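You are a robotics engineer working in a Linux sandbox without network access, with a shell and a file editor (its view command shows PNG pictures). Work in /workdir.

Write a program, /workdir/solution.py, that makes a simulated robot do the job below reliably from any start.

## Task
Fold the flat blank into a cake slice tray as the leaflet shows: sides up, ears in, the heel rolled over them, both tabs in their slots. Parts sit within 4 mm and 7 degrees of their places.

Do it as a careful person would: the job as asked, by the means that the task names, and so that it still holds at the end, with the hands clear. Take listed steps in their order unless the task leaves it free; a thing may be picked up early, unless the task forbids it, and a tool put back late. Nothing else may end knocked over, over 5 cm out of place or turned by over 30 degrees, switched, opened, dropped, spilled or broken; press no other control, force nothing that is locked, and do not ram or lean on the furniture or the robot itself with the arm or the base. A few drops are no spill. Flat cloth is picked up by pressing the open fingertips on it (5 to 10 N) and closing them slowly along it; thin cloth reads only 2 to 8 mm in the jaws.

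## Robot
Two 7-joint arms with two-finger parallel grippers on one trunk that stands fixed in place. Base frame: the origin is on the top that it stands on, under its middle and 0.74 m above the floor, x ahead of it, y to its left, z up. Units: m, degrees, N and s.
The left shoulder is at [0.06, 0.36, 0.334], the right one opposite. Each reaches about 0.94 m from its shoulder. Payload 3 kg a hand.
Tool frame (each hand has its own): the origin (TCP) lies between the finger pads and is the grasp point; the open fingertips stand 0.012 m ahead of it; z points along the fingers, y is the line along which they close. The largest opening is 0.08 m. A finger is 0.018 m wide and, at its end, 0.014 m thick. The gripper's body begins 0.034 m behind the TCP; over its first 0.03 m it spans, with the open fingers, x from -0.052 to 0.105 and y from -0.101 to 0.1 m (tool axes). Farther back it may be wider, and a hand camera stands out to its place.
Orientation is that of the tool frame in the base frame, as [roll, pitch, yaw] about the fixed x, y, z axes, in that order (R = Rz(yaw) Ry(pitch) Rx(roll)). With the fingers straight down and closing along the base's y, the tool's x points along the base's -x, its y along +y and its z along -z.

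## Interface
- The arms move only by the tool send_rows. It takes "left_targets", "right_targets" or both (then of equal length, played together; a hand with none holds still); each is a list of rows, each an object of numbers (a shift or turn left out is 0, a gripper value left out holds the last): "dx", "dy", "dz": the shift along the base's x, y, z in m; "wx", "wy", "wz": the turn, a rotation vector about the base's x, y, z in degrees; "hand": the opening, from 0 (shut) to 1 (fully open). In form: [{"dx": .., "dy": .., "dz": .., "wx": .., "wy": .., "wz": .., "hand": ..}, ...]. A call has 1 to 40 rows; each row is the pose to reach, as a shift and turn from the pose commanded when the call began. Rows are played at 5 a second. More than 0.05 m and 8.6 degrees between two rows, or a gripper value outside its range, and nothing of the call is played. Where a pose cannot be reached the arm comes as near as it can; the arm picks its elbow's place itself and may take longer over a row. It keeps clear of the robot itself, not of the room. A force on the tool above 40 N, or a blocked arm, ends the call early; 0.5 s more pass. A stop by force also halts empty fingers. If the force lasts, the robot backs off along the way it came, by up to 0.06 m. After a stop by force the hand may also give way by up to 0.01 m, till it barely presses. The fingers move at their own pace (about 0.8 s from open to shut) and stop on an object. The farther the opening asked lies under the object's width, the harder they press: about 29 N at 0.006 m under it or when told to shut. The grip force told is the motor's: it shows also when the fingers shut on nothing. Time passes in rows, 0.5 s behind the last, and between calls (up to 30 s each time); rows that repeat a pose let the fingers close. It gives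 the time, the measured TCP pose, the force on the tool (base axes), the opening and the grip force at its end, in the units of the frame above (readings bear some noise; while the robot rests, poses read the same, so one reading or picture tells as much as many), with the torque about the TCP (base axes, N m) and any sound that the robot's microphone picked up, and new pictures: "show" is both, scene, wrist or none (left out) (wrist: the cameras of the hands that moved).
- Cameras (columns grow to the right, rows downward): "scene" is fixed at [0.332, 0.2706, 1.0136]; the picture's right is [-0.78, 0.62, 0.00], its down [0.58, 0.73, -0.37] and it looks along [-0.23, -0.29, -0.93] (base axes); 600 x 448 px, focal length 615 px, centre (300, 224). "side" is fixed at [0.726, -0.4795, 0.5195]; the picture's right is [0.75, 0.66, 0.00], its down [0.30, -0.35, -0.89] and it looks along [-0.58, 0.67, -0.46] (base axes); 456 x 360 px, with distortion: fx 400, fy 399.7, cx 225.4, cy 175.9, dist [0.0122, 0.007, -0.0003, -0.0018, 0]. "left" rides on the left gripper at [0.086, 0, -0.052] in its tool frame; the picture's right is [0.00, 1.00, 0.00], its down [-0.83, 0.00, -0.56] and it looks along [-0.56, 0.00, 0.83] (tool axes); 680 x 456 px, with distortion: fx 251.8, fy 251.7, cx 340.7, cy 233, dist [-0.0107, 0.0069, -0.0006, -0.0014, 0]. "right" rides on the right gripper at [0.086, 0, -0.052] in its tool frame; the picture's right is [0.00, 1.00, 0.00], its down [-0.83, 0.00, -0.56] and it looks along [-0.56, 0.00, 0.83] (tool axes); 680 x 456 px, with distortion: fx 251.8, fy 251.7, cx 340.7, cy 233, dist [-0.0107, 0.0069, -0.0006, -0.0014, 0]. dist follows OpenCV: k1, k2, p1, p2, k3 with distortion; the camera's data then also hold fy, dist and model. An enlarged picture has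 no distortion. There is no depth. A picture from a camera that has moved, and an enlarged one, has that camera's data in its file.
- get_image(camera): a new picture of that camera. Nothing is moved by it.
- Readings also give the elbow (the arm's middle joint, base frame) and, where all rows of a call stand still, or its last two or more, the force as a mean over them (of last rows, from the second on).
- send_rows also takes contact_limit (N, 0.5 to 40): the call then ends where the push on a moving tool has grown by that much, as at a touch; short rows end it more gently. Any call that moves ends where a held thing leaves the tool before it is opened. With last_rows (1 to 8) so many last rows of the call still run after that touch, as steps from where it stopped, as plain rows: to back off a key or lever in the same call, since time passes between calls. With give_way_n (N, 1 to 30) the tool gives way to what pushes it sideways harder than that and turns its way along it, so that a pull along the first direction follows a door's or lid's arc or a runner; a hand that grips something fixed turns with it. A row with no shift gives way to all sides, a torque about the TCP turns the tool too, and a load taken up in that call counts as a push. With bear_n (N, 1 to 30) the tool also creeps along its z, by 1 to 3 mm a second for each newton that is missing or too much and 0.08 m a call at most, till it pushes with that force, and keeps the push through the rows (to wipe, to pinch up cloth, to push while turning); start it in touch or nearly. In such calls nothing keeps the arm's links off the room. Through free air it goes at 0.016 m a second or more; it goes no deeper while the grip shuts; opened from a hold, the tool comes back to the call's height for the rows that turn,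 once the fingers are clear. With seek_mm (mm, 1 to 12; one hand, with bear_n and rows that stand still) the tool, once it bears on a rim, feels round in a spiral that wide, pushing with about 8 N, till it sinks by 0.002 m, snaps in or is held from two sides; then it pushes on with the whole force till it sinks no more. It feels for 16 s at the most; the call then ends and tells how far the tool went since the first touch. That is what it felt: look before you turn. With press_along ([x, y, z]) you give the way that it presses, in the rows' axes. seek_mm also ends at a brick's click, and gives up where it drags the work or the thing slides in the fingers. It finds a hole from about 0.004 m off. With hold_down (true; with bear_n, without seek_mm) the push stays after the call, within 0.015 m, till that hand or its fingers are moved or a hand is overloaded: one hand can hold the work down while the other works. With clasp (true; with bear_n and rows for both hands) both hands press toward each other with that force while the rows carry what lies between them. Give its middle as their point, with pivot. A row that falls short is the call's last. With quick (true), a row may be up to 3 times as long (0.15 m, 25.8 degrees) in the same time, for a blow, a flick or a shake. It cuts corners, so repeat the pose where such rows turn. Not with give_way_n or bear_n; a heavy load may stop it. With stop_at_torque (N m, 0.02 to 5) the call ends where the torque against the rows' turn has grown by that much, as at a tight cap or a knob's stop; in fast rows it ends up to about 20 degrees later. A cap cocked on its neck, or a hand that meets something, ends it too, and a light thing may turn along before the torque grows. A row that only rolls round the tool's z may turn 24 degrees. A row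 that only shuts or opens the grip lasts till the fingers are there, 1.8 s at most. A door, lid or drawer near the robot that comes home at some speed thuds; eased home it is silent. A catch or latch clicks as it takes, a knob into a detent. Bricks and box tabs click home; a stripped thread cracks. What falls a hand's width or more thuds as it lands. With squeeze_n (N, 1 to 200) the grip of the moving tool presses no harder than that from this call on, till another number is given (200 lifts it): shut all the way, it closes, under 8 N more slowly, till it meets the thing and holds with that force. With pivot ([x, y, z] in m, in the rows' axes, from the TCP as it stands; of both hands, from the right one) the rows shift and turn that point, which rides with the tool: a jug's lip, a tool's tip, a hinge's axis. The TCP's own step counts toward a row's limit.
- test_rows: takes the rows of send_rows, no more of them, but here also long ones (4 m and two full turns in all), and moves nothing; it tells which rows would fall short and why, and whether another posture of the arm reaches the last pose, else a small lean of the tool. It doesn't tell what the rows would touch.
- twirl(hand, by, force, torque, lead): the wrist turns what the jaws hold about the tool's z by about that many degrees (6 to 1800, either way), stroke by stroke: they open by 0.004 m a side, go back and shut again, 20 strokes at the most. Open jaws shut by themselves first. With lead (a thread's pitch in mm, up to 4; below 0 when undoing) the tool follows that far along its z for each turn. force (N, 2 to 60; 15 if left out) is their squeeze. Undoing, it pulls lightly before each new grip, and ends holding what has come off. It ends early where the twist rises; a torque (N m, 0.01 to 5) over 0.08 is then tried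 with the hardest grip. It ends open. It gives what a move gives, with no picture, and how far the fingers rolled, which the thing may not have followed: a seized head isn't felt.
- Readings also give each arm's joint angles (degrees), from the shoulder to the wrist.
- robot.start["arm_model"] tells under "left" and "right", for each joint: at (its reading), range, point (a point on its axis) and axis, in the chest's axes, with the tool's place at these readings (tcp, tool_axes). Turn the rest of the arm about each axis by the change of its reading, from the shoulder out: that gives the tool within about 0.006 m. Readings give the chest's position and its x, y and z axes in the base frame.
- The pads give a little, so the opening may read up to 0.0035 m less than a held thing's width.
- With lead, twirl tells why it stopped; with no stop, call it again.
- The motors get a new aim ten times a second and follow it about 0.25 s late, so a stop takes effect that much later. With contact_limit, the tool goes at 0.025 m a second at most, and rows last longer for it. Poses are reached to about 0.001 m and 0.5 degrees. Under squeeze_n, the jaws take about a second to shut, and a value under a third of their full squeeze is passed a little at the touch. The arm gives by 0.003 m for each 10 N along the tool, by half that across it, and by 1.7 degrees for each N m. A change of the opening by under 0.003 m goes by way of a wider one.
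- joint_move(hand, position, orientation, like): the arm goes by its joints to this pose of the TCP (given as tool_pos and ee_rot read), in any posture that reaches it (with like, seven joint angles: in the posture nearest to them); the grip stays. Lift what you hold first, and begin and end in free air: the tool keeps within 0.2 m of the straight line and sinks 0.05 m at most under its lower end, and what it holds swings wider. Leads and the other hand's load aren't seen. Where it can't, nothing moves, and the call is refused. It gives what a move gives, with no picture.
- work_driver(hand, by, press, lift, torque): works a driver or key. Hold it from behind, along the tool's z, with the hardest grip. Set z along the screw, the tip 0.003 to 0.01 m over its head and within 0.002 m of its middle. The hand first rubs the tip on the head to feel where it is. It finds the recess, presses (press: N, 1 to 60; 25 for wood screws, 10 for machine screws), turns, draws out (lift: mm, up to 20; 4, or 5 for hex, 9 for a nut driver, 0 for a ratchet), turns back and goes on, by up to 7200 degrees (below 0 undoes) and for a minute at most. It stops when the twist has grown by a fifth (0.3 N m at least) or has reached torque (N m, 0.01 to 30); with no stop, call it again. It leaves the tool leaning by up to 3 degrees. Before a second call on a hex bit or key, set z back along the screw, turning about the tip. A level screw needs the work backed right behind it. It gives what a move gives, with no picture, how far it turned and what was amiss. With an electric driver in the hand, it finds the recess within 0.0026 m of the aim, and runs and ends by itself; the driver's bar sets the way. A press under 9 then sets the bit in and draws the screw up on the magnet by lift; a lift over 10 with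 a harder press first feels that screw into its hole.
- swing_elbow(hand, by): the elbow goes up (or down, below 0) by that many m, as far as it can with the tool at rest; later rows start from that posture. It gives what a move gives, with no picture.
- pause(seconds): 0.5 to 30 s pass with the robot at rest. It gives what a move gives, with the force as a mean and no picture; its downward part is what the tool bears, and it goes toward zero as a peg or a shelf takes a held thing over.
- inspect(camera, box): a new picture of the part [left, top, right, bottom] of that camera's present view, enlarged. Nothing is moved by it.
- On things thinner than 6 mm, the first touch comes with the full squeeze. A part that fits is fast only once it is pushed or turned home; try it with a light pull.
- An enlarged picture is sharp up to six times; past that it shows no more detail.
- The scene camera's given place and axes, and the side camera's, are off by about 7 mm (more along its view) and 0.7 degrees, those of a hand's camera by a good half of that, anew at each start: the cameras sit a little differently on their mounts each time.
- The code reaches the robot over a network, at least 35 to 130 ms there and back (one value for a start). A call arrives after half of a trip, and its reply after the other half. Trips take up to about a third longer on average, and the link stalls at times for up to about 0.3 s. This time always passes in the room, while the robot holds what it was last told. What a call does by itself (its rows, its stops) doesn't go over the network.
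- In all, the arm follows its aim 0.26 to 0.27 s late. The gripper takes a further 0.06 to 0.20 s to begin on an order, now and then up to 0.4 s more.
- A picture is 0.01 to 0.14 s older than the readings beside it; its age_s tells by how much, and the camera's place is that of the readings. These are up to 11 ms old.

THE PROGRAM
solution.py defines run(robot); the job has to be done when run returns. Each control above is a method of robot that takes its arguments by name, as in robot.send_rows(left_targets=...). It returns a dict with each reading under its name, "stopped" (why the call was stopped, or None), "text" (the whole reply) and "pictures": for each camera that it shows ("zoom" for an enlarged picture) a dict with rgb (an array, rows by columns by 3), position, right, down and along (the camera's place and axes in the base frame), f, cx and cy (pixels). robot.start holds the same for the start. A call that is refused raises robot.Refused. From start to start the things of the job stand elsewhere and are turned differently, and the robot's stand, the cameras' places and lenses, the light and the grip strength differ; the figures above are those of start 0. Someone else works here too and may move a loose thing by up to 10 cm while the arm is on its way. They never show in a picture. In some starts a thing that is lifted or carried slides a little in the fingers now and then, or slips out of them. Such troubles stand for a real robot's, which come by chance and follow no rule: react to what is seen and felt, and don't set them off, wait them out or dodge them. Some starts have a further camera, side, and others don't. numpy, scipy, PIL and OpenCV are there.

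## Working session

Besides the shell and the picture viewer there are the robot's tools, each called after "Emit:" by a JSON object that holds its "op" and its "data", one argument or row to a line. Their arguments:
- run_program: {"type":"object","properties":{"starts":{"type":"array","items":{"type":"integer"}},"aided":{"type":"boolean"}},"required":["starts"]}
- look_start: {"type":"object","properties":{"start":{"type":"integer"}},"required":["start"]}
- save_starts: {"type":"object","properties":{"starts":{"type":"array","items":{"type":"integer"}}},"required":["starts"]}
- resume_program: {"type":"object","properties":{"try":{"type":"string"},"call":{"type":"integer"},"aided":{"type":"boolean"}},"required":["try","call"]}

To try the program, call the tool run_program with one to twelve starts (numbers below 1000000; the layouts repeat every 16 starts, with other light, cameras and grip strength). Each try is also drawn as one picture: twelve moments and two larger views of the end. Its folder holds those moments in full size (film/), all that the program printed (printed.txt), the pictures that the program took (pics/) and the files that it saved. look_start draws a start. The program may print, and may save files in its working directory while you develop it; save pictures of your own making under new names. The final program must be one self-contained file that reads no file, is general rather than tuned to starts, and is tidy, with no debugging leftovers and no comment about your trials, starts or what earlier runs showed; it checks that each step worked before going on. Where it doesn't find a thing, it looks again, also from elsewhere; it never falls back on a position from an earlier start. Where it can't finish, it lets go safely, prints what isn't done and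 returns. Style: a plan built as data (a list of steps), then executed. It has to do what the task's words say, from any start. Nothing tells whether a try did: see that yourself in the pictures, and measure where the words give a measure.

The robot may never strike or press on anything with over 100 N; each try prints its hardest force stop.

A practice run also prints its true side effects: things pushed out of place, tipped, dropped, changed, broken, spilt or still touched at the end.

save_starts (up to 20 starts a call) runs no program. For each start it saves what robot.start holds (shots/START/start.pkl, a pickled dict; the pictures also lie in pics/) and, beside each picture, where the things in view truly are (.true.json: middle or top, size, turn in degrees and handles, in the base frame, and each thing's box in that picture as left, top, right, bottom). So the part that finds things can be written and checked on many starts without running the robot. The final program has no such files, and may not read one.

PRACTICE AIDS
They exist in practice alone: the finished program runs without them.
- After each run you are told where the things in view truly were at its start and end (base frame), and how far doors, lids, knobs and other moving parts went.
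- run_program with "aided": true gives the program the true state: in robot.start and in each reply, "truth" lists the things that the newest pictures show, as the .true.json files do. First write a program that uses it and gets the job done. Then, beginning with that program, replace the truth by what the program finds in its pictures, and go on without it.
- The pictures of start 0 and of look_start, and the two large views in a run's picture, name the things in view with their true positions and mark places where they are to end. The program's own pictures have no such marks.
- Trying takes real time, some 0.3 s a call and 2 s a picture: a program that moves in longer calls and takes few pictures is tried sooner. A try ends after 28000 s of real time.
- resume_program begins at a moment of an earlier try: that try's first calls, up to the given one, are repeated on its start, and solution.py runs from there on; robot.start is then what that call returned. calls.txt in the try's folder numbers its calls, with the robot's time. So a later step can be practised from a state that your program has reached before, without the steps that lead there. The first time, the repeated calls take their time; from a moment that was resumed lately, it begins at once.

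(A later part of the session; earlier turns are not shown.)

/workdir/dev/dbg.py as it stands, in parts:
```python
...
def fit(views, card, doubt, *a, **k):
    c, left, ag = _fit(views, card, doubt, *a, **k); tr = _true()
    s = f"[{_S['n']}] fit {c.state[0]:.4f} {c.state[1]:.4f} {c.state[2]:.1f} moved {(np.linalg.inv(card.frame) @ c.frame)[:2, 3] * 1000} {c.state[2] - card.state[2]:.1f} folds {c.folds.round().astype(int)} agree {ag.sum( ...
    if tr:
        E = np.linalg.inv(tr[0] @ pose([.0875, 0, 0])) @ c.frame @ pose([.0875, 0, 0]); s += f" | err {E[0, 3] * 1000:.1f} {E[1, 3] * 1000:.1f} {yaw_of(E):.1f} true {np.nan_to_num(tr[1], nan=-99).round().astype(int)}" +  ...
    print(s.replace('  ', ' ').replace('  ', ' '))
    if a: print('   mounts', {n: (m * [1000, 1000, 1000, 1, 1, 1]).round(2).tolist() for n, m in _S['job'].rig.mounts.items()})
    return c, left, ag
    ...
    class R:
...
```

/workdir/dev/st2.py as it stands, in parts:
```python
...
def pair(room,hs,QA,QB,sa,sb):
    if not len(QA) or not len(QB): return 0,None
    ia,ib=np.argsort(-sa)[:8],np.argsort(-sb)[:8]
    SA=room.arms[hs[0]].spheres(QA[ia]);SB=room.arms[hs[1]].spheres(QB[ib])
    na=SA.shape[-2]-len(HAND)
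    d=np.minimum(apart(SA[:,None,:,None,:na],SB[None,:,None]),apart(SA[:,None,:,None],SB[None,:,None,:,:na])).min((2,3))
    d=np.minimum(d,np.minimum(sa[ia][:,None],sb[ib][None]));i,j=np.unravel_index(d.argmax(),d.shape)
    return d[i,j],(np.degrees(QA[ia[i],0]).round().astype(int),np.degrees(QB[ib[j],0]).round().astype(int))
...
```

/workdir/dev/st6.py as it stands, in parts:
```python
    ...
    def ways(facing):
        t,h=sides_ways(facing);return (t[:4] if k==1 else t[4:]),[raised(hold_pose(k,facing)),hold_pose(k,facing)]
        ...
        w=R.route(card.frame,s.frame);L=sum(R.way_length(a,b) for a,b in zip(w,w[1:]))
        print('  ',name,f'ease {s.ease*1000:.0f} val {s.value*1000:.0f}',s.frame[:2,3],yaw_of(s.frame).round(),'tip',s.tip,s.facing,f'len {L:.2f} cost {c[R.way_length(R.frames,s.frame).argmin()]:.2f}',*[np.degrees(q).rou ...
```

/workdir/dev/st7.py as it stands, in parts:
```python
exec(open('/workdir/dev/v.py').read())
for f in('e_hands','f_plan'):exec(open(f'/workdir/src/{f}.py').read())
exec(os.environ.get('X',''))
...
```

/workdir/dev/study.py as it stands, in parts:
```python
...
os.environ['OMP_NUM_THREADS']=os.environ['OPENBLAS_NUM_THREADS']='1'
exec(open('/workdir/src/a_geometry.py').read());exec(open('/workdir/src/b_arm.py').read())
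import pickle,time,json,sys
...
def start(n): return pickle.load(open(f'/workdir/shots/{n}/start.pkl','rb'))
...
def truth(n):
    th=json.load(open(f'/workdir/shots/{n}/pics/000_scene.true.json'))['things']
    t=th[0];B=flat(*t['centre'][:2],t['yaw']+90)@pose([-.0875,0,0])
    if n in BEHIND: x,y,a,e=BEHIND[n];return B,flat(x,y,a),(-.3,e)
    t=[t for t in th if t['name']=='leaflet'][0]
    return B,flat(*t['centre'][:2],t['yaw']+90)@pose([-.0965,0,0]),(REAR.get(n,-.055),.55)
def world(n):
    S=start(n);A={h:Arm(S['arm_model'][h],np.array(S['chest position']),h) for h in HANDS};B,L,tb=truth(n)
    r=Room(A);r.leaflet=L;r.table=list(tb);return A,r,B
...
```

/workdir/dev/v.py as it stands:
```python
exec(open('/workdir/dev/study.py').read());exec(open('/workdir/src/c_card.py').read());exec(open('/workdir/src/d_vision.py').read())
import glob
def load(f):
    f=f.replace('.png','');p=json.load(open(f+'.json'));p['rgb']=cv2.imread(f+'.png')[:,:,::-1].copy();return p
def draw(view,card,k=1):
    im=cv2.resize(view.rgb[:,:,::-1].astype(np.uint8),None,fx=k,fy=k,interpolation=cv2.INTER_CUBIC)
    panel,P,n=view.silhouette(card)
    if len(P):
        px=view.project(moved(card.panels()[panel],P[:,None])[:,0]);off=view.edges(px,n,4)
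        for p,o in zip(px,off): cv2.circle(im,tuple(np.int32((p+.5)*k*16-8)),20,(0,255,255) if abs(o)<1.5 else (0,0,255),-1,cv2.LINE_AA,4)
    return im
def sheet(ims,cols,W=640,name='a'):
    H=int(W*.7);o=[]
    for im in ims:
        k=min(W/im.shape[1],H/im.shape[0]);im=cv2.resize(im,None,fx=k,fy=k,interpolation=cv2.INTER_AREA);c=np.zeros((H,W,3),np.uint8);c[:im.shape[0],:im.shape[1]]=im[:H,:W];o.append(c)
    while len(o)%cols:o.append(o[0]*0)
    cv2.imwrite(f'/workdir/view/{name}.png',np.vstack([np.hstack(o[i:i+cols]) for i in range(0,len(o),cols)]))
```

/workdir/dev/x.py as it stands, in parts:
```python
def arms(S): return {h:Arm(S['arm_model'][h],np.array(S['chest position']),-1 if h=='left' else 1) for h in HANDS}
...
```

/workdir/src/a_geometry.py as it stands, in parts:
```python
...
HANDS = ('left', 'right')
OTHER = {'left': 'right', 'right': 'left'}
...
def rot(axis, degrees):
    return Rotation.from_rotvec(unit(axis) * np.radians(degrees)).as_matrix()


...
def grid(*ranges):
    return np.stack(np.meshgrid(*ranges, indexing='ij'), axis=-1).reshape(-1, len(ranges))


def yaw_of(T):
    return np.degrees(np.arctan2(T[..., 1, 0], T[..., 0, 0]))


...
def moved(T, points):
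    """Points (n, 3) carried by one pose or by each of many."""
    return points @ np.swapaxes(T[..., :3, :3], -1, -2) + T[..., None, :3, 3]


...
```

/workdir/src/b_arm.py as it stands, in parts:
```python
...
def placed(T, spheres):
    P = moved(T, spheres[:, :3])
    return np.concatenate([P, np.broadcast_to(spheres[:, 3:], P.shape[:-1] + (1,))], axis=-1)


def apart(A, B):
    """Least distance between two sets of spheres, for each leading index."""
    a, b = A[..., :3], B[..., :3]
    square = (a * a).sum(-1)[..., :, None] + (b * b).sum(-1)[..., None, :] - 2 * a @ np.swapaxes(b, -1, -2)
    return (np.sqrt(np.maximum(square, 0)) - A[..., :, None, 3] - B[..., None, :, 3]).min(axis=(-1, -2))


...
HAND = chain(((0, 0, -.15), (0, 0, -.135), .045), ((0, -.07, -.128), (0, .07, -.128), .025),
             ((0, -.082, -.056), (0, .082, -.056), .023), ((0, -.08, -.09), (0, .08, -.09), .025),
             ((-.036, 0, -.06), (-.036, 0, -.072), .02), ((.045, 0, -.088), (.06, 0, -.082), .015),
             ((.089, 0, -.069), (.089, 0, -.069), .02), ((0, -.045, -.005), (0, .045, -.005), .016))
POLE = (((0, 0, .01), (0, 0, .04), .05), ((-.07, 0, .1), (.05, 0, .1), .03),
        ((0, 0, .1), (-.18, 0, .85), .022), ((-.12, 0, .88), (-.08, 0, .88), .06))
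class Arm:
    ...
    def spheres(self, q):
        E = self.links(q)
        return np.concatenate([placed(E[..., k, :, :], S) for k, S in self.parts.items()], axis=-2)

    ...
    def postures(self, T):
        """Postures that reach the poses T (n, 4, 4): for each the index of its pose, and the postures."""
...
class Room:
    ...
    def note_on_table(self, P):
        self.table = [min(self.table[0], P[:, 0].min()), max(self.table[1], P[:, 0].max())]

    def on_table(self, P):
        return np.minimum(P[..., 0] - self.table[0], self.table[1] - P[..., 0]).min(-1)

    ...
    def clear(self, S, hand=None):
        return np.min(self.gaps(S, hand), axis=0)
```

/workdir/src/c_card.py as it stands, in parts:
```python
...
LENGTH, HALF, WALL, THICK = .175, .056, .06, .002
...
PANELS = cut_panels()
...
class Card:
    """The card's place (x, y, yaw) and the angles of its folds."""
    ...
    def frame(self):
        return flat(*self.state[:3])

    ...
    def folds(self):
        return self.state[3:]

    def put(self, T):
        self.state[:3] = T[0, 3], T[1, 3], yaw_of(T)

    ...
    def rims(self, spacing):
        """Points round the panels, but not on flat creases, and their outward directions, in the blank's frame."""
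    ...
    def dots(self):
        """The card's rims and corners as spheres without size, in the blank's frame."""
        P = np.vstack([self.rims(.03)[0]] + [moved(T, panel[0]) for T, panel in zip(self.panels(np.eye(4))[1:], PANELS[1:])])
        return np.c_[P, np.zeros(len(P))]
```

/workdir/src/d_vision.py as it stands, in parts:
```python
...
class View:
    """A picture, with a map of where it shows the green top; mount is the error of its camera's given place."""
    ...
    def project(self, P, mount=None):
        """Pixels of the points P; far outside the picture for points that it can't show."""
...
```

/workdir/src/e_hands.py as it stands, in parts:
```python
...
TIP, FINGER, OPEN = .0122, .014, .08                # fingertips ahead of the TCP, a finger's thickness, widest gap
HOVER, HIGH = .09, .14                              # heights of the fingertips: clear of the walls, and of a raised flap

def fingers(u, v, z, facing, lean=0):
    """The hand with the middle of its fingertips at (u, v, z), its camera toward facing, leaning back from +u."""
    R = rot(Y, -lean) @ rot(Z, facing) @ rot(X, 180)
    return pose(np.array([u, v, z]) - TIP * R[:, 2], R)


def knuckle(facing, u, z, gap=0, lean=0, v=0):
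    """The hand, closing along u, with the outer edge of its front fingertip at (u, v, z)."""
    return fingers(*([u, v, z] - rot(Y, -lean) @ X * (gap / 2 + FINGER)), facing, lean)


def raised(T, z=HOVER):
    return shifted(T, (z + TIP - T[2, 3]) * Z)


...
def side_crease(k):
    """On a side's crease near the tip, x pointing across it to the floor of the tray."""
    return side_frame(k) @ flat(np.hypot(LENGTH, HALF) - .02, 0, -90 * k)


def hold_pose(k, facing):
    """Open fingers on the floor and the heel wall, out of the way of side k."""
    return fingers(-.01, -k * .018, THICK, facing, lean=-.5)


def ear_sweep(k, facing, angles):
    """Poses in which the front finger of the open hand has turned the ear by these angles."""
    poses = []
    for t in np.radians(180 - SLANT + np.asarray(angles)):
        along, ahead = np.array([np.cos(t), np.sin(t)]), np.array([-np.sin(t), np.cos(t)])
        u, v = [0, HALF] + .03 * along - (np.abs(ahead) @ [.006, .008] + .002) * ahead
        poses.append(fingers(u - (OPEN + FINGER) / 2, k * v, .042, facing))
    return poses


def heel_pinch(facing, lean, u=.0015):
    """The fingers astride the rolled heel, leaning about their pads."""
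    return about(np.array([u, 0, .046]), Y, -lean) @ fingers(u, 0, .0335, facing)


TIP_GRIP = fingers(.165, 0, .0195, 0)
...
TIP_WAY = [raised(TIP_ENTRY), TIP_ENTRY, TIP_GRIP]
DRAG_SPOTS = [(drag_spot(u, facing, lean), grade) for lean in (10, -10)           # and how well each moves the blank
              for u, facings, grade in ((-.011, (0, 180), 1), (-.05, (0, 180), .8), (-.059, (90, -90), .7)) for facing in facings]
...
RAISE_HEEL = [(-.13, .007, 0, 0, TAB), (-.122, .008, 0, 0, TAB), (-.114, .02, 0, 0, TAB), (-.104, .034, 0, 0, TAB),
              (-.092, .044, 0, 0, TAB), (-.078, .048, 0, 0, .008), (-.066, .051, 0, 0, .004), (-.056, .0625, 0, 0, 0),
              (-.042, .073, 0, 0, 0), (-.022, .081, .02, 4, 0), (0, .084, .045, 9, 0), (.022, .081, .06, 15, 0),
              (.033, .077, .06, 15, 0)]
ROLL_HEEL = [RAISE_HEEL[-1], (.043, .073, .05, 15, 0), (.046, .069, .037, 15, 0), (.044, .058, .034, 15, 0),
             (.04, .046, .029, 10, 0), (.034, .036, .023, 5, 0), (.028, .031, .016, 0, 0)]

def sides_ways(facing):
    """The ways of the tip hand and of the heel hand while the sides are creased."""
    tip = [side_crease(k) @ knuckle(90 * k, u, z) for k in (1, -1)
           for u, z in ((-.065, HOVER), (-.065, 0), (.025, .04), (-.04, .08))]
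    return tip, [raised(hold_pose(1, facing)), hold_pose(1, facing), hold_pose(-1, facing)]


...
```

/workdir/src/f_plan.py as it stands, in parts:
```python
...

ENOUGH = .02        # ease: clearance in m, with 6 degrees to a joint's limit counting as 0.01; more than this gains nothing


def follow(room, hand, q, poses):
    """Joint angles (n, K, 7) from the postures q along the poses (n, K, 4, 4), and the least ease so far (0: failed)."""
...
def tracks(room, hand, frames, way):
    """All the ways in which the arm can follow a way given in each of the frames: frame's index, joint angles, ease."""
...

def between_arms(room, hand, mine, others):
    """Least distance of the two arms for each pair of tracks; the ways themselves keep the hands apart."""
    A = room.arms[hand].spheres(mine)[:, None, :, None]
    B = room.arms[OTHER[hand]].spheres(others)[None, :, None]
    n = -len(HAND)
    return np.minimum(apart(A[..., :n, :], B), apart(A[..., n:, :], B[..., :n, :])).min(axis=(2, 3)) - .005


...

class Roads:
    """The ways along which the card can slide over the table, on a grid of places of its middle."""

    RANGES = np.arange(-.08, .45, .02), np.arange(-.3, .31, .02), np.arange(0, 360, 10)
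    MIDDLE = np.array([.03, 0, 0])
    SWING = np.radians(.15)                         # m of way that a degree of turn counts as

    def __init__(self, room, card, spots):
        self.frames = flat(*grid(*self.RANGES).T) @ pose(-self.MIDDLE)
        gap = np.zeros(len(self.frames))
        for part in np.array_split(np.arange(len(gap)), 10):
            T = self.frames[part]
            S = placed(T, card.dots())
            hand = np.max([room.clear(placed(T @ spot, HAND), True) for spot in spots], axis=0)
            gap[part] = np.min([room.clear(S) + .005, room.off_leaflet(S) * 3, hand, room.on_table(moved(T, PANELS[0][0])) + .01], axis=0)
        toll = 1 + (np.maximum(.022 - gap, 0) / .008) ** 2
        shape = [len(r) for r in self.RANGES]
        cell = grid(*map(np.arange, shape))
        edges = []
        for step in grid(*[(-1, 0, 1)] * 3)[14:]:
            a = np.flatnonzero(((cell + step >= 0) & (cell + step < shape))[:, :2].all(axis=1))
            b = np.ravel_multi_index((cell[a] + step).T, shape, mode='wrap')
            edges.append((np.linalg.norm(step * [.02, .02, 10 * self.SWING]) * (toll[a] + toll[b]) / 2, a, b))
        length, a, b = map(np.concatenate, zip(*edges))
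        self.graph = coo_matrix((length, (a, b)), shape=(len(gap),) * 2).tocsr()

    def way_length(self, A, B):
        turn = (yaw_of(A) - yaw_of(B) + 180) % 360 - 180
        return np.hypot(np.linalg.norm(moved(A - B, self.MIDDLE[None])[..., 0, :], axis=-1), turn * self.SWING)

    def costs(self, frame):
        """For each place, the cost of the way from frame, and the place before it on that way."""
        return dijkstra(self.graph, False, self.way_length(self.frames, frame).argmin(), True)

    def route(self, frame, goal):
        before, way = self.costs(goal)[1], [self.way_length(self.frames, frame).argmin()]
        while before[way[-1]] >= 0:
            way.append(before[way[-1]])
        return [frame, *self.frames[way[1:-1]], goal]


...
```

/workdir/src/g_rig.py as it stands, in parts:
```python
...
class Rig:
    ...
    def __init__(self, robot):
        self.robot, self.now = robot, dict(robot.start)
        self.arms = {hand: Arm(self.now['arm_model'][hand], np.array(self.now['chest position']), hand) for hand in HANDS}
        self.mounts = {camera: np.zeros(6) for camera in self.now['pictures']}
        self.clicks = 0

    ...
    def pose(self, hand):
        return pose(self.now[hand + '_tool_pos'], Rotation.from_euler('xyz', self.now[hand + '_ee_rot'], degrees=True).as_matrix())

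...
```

View /workdir/view/a.png

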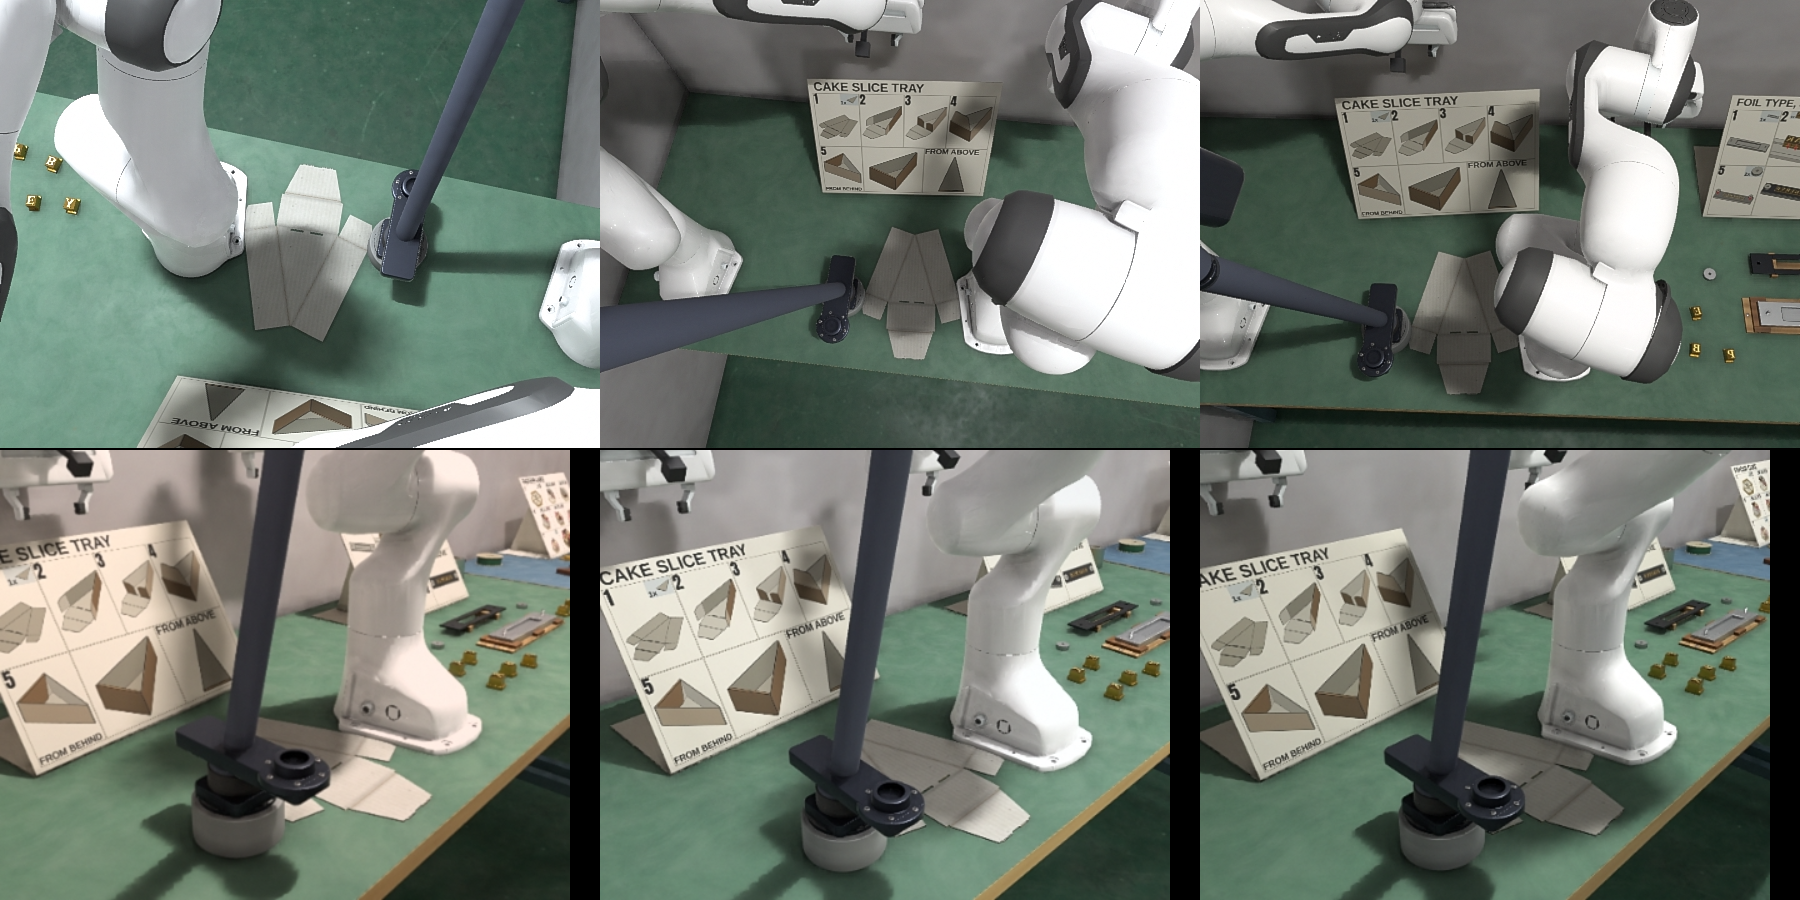

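```bash
cd /workdir; cat > /tmp/t.py <<'EOF'
exec(open('/workdir/dev/v.py').read())
rows=[]
for n in (2,18,34):
    S=start(n);B,L,_=truth(2);card=Card([0,0,0]);card.put(B)
    m=np.zeros(6);v=View(S['pictures']['scene'],m);fit([v],card,np.full(10,1e-4),[m],(10,6,3,2))
    ims=[]
    for z in(0,.112):
        g=grid(np.arange(.17,-.15,-.0008),np.arange(.08,-.46,-.0008));px=v.project(np.c_[g,np.full(len(g),z)]).reshape(400,-1,2).astype(np.float32)
        im=cv2.remap(v.rgb,px[...,0],px[...,1],cv2.INTER_CUBIC);im=(np.clip(im/255,0,1)**.65*255).astype(np.uint8)[...,::-1].copy()
        P=lambda x,y:(int((.08-y)/.0008),int((.17-x)/.0008))
        def cap(a,b,r,c):
            pts=np.array([P(p[0]+r*np.cos(t),p[1]+r*np.sin(t)) for p in(a,b) for t in np.linspace(0,6.3,40)]);cv2.polylines(im,[cv2.convexHull(pts)],True,c,1)
        if z==0: cap((0,0),(0,0),.05,(0,0,255));cap((-.02,-.36),(.04,-.36),.085,(0,0,255));cap((.06,-.36),(.06,-.36),.118,(0,255,255))
        else: cap((-.07,0),(.05,0),.03,(0,0,255))
        ims.append(im if z==0 else im[:,:220])
    rows.append(np.hstack(ims))
cv2.imwrite('/workdir/view/a.png',np.vstack(rows))
EOF
python3 /tmp/t.py
```

```text
(no output)
```

View /workdir/view/a.png

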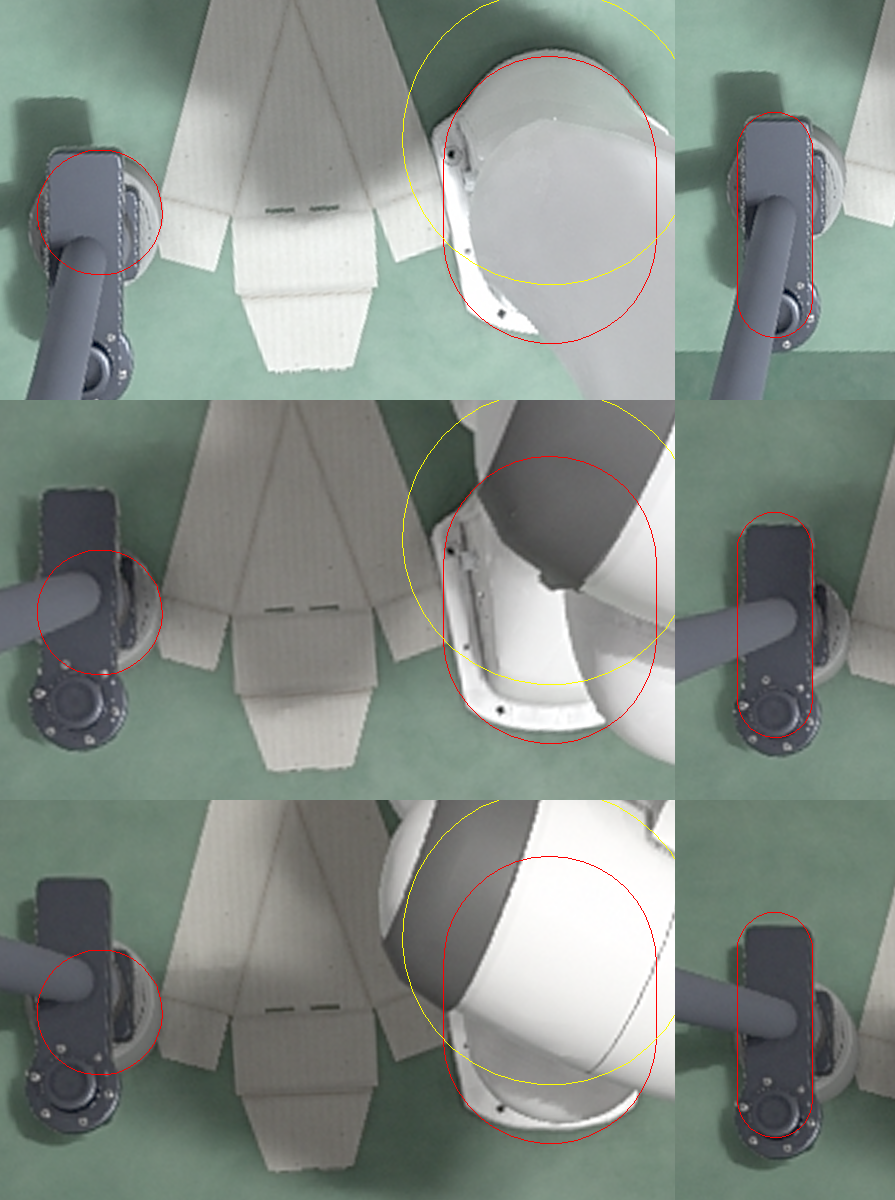

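```bash
cd /workdir && cp -r src /tmp/src_v1
python3 - <<'EOF'
p='/workdir/src/e_hands.py'; s=open(p).read()
s=s.replace("HOVER, HIGH = .09, .14                              # heights of the fingertips: clear of the walls, and of a raised flap",
"LOW, HOVER, HIGH = .035, .09, .14                   # heights of the fingertips: over the flat card, the walls, a raised flap")
a=s.index("def hold_pose"); b=s.index("def ear_sweep")
s=s[:a]+'''def hold_pose(k, facing, u, lean):
    """Open fingers on the floor and the heel wall, out of the way of side k and leaning away from it."""
    return pose([u, -k * .018, THICK + .009 * np.sin(np.radians(lean))], rot(X, k * lean)) @ fingers(0, 0, 0, facing, -.5)


'''+s[b:]
a=s.index("def sides_ways")
s=s[:a]+'''class Way:
    """Poses that a hand goes through, from a hover on; which way it faces; and what counts against choosing it."""

    def __init__(self, poses, facing=0, flaw=0):
        self.poses, self.facing, self.flaw = poses, facing, flaw


def side_ways(k):
    """The ways that the tip hand and the heel hand may take while side k is creased."""
    lifting = [side_crease(k) @ knuckle(90 * k, u, z) for u, z in ((-.065, HOVER), (-.065, 0), (.025, .04), (-.04, .08))]
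    holds = [(hold_pose(k, facing, u, lean), facing, flaw) for facing in (90, -90)
             for u, lean, flaw in ((-.01, 0, 0), (-.025, 0, .002), (-.01, 14, .002))]
    return [Way(lifting)], [Way([raised(T, z), T], facing, flaw + .004 * (z == LOW)) for T, facing, flaw in holds for z in (HOVER, LOW)]


def ears_way(facing):
    left, right = (ear_sweep(k, facing, (-15, 50, 110, 166)) for k in (1, -1))
    return Way([fingers(-.06, 0, HOVER, facing)] + left + right[::-1], facing)


def heel_way(facing):
    points = (-.13, .06), (-.13, 0), RAISE_HEEL[6], RAISE_HEEL[-1], ROLL_HEEL[3]
    return Way([fingers(-.08, 0, HIGH, facing), *(knuckle(facing, *point) for point in points), heel_pinch(facing, -3)], facing)


SIDE_WAYS = {k: side_ways(k) for k in (1, -1)}
EARS_WAYS, HEEL_WAYS = (([Way(TIP_WAY)], [way(facing) for facing in (90, -90)]) for way in (ears_way, heel_way))
'''
open(p,'w').write(s)

p='/workdir/src/f_plan.py'; s=open(p).read()
a=s.index("def between_arms"); b=s.index("class Roads")
s=s[:a]+'''def worth(ease):
    """What a margin is worth: little room counts the more against a choice."""
    return ease - 1.5 * np.maximum(.008 - ease, 0)


def choices(room, hand, frames, ways, now, holding=False):
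    """For each frame in which the arm can go one of the ways, its best few choices: ease, cost, way, postures on it."""
    found = {}
    for way in ways:
        for i, track, ease in zip(*tracks(room, hand, frames, way.poses)):
            cost = way.flaw + 3e-4 * np.abs(track[0] - now).sum() + .006 * holding
            found.setdefault(i, []).append((ease, cost, way, track[np.linspace(0, len(track) - 1, 8).round().astype(int)]))
    if holding:
        track, ease = follow(room, hand, now[None], frames[:, None] @ TIP_GRIP)
        found.setdefault(0, []).append((ease[0, 0], 0, ways[0], track[0, [0] * 8]))
    return {i: sorted(some, key=lambda choice: choice[1] - worth(choice[0]))[:8] for i, some in found.items()}


class Setup:
    """The place of the card, which hand works at its tip, the heel hand's way, and the postures that both begin in."""

    def __init__(self, ways, frame, tip, way, postures, ease, merit):
        self.ways, self.frame, self.way, self.postures, self.ease, self.merit = ways, frame, way, postures, ease, merit
        self.tip, self.heel, self.facing = tip, OTHER[tip], way.facing


def setups(room, ways, frames, limits, floors, now, gripping=None):
    """The best setup in each frame that has one of more merit than its floor; limits is the ease of the card itself."""
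    best, floors, n = {}, floors.copy(), -len(HAND)
    for tip, toward in (('left', 1), ('right', -1)):
        heel, own = OTHER[tip], np.flatnonzero(frames[:, 1, 0] * toward > -.4)
        at_tip = choices(room, tip, frames[own], ways[0], now[tip], gripping == tip and len(own) == 1)
        own, at_tip = own[list(at_tip)], list(at_tip.values())
        for j, at_heel in choices(room, heel, frames[own], ways[1], now[heel]).items():
            i = own[j]
            pairs = [(min(a[0], b[0], limits[i]), a[1] + b[1], b[2], a[3], b[3]) for a in at_tip[j] for b in at_heel]
            for ease, cost, way, tip_track, heel_track in sorted(pairs, key=lambda pair: pair[1] - worth(pair[0])):
                if worth(ease) - cost <= floors[i]:
                    break
                A, B = room.arms[tip].spheres(tip_track), room.arms[heel].spheres(heel_track)
                A, hand, B = A[:, :n].reshape(-1, 4), A[:, n:].reshape(-1, 4), (B.reshape(-1, 4), B[:, :n].reshape(-1, 4))
                ease = min(ease, min(apart(A, B[0]), apart(hand, B[1])) - .005)     # the ways themselves keep the hands apart
                if ease > 0 and worth(ease) - cost > floors[i]:
                    floors[i] = worth(ease) - cost
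                    best[i] = Setup(ways, frames[i], tip, way, {tip: tip_track[0], heel: heel_track[0]}, ease, floors[i])
    return best


def best_setup(room, card, ways, following, frames, costs, now, gripping=None):
    """The setup of most merit, less its cost, where the card lies (the first frame) or in another; None if there is none.

    A place that also serves the following ways saves moving the card once more.
    """
    limits = np.minimum(room.clear(placed(frames, card.dots())), room.on_table(moved(frames, PANELS[0][0]))) + .012
    limits[0] += .008                               # the card lies there already
    order = np.array([i for i in np.argsort(costs) if limits[i] > .004], int)
    best, value = None, -1
    for batch in np.array_split(order, len(order) // 150 + 1):
        if not len(batch) or value > ENOUGH - costs[batch[0]] - .004:
            break
        found = setups(room, ways, frames[batch], limits[batch], value + costs[batch], now, gripping)
        batch, found = batch[list(found)], list(found.values())
        if following and found:
            floors = np.array([setup.merit - ONE_MORE_MOVE for setup in found])
            later = setups(room, following, frames[batch], limits[batch], floors, found[floors.argmax()].postures)
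            for j, setup in enumerate(found):
                setup.merit = min(setup.merit, later[j].merit) if j in later else floors[j]
        for i, setup in zip(batch, found):
            if setup.merit - costs[i] > value:
                best, value = setup, setup.merit - costs[i]
    return best


'''+s[b:]
s=s.replace("more than this gains nothing\n","more than this gains nothing\nONE_MORE_MOVE = .008\n")
s=s.replace("room.clear(S) + .005, room.off_leaflet","room.clear(S) + .012, room.off_leaflet")
open(p,'w').write(s)
p='/workdir/src/b_arm.py'; s=open(p).read()
s=s.replace("((-.07, 0, .1), (.05, 0, .1), .03),","((-.07, 0, .1), (.05, 0, .1), .03), ((-.08, 0, .09), (-.08, 0, .1), .036),")
open(p,'w').write(s)
EOF
cat > dev/st5.py <<'EOF'
exec(open('/workdir/dev/v.py').read())
for f in('e_hands','f_plan'):exec(open(f'/workdir/src/{f}.py').read())
exec(os.environ.get('X',''))
for n in map(int,sys.argv[1:]):
    A,room,B=world(n);now={h:A[h].at for h in HANDS};card=Card([0,0,0]);card.put(B)
    room.table=[-.04,.12];room.note_on_table(moved(B,card.rims(.01)[0]));room.note_on_table(moved(room.leaflet,np.array([[.19,.2,0],[.19,-.2,0]])))
    print(n,B[:2,3],yaw_of(B).round(),'leaflet',room.leaflet[:2,3],yaw_of(room.leaflet).round())
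    D=[s for s,w in DRAG_SPOTS if w==1];D2=[s for s,w in DRAG_SPOTS if w==.7]
    for name,ways,nxt,folds,spots,c0 in(('L',SIDE_WAYS[1],SIDE_WAYS[-1],[0]*7,D,.002),('R',SIDE_WAYS[-1],None,[58]+[0]*6,D2,.004),('ears',EARS_WAYS,HEEL_WAYS,[90,90,0,0,0,0,0],[TIP_GRIP],.002),('heel',HEEL_WAYS,None,[90,90,90,90,0,0,0],[TIP_GRIP],.002))[:int(os.environ.get('K',4))]:
        t=time.time();card.folds[:]=folds;R=Roads(room,card,spots);c=R.costs(card.frame)[0]
        s=best_setup(room,card,ways,nxt,np.r_[card.frame[None],R.frames],np.r_[0,c*.012+c0],now)
        if not s: print('  ',name,'none',round(time.time()-t));continue
        w=R.route(card.frame,s.frame);L=sum(R.way_length(a,b) for a,b in zip(w,w[1:]))
        print('  ',name,f'ease {s.ease*1000:.0f} m {s.merit*1000:.0f}',*((s.frame[:2,3],yaw_of(s.frame).round(),f'len {L:.2f}') if np.abs(s.frame-card.frame).max()>1e-6 else('same',)),s.tip[0],s.facing,f'f{s.way.flaw*1000:.0f}',*[str(np.degrees(q).round().astype(int).tolist()).replace(', ',' ') for q in s.postures.values()],round(time.time()-t),flush=True)
        card.put(s.frame);now=s.postures
EOF
(python3 dev/st5.py 2 14 1 > /tmp/a.txt 2>&1 &) ; python3 dev/st5.py 4 15 12 > /tmp/b.txt 2>&1; sleep 15; cat /tmp/a.txt; cat /tmp/b.txt
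```

```text
2 [-0.001 -0.162] 3.0 leaflet [ 0.28 -0.11] 5.0
   L ease 11 m -5 [ 0.054 -0.155] 30.0 len 0.10 l 90 f4 [23 1 49 161 -2 18 -93] [85 11 20 164 147 -6 17] 7
   R ease 20 m 12 [0.25  0.288] -110.0 len 0.83 r 90 f4 [58 19 24 135 -16 29 8] [33 15 -26 159 -143 -10 -49] 12
   ears ease 6 m -7 [0.275 0.226] -120.0 len 0.08 r 90 f0 [45 8 27 152 -10 22 22] [66 12 -55 152 -154 -23 -43] 9
   heel ease 9 m 7 [0.205 0.134] 60.0 len 0.72 l -90 f0 [59 11 -56 153 -155 -23 41] [42 1 34 149 -1 30 -73] 9
14 [ 0.149 -0.145] -146.0 leaflet [0.314 0.011] 9.0
   L ease 17 m 10 [ 0.275 -0.286] 120.0 len 0.35 l -90 f4 [60 22 23 130 -16 31 18] [37 17 -31 155 -139 -13 -62] 10
   R ease 16 m 12 same l -90 f4 [40 16 25 139 -15 27 35] [27 14 -22 160 -149 -9 -55] 6
   ears ease 10 m 9 [ 0.25  -0.132] -70.0 len 0.65 r -90 f0 [55 13 -55 151 -153 -24 46] [61 12 7 144 -4 24 91] 10
   heel ease 10 m 10 same r -90 f0 [55 13 -55 151 -153 -24 46] [60 2 9 148 -1 31 89] 7
1 [ 0.184 -0.094] 99.0 leaflet [ 0.344 -0.004] 15.0
   L ease 20 m 13 [ 0.259 -0.243] 130.0 len 0.22 l -90 f4 [44 25 41 132 -31 32 41] [49 18 -31 154 -139 -13 -61] 14
   R ease 19 m 14 same l -90 f4 [25 12 42 149 -21 24 53] [40 14 -25 160 -143 -9 -61] 7
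   ears ease 11 m 9 [ 0.25  -0.132] -70.0 len 0.61 r -90 f0 [54 13 -54 151 -153 -24 46] [76 12 -7 144 4 24 86] 17
   heel ease 11 m 10 same r -90 f0 [54 13 -54 151 -153 -24 46] [77 2 -9 147 1 31 88] 9
4 [ 0.11  -0.081] 29.0 leaflet [ 0.382 -0.115] 3.0
   L ease 20 m 13 [ 0.259 -0.243] 130.0 len 0.39 l -90 f4 [44 25 41 132 -31 32 42] [49 18 -31 154 -139 -13 -61] 42
   R ease 18 m 14 same l -90 f4 [25 12 42 149 -21 24 53] [40 14 -25 160 -143 -9 -61] 6
   ears ease 17 m 11 [0.281 0.077] 50.0 len 0.44 l -90 f0 [-8 1 27 161 -2 18 -109] [36 9 27 150 -11 22 -67] 20
   heel ease 11 m 11 same l -90 f0 [-8 1 27 161 -2 18 -109] [32 -4 34 154 4 29 -77] 14
15 [ 0.153 -0.026] 64.0 leaflet [-0.065  0.04 ] 179.0
   L ease 17 m 9 [ 0.215 -0.17 ] 80.0 len 0.21 l -90 f4 [-25 19 86 161 -49 26 -11] [66 18 -31 155 -139 -14 6] 23
   R ease 18 m 14 same l -90 f4 [-14 26 62 143 -45 32 4] [70 16 -27 157 -143 -11 16] 7
   ears ease 10 m 8 [ 0.23  -0.072] -70.0 len 0.50 r 90 f0 [69 12 -55 152 -154 -23 60] [-17 30 76 151 -57 35 -52] 11
   heel ease 9 m 8 same r 90 f0 [69 12 -55 152 -154 -23 60] [-41 26 101 156 -44 38 -61] 8
12 [ 0.142 -0.035] 29.0 leaflet [ 0.428 -0.005] 0.0
   L ease 20 m 13 [ 0.27  -0.228] 110.0 len 0.32 l -90 f4 [52 12 27 146 -13 24 3] [52 20 -33 152 -139 -15 -40] 66
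   R ease 20 m 15 same l -90 f4 [31 12 27 147 -13 24 17] [47 15 -28 158 -142 -11 -37] 7
   ears ease 13 m 10 [0.35  0.132] 70.0 len 0.44 l 90 f0 [-1 -1 7 163 0 17 -105] [51 17 7 135 -4 28 81] 33
   heel ease 11 m 11 same l 90 f0 [-1 -1 7 163 0 17 -105] [49 8 9 139 -2 33 79] 12
```

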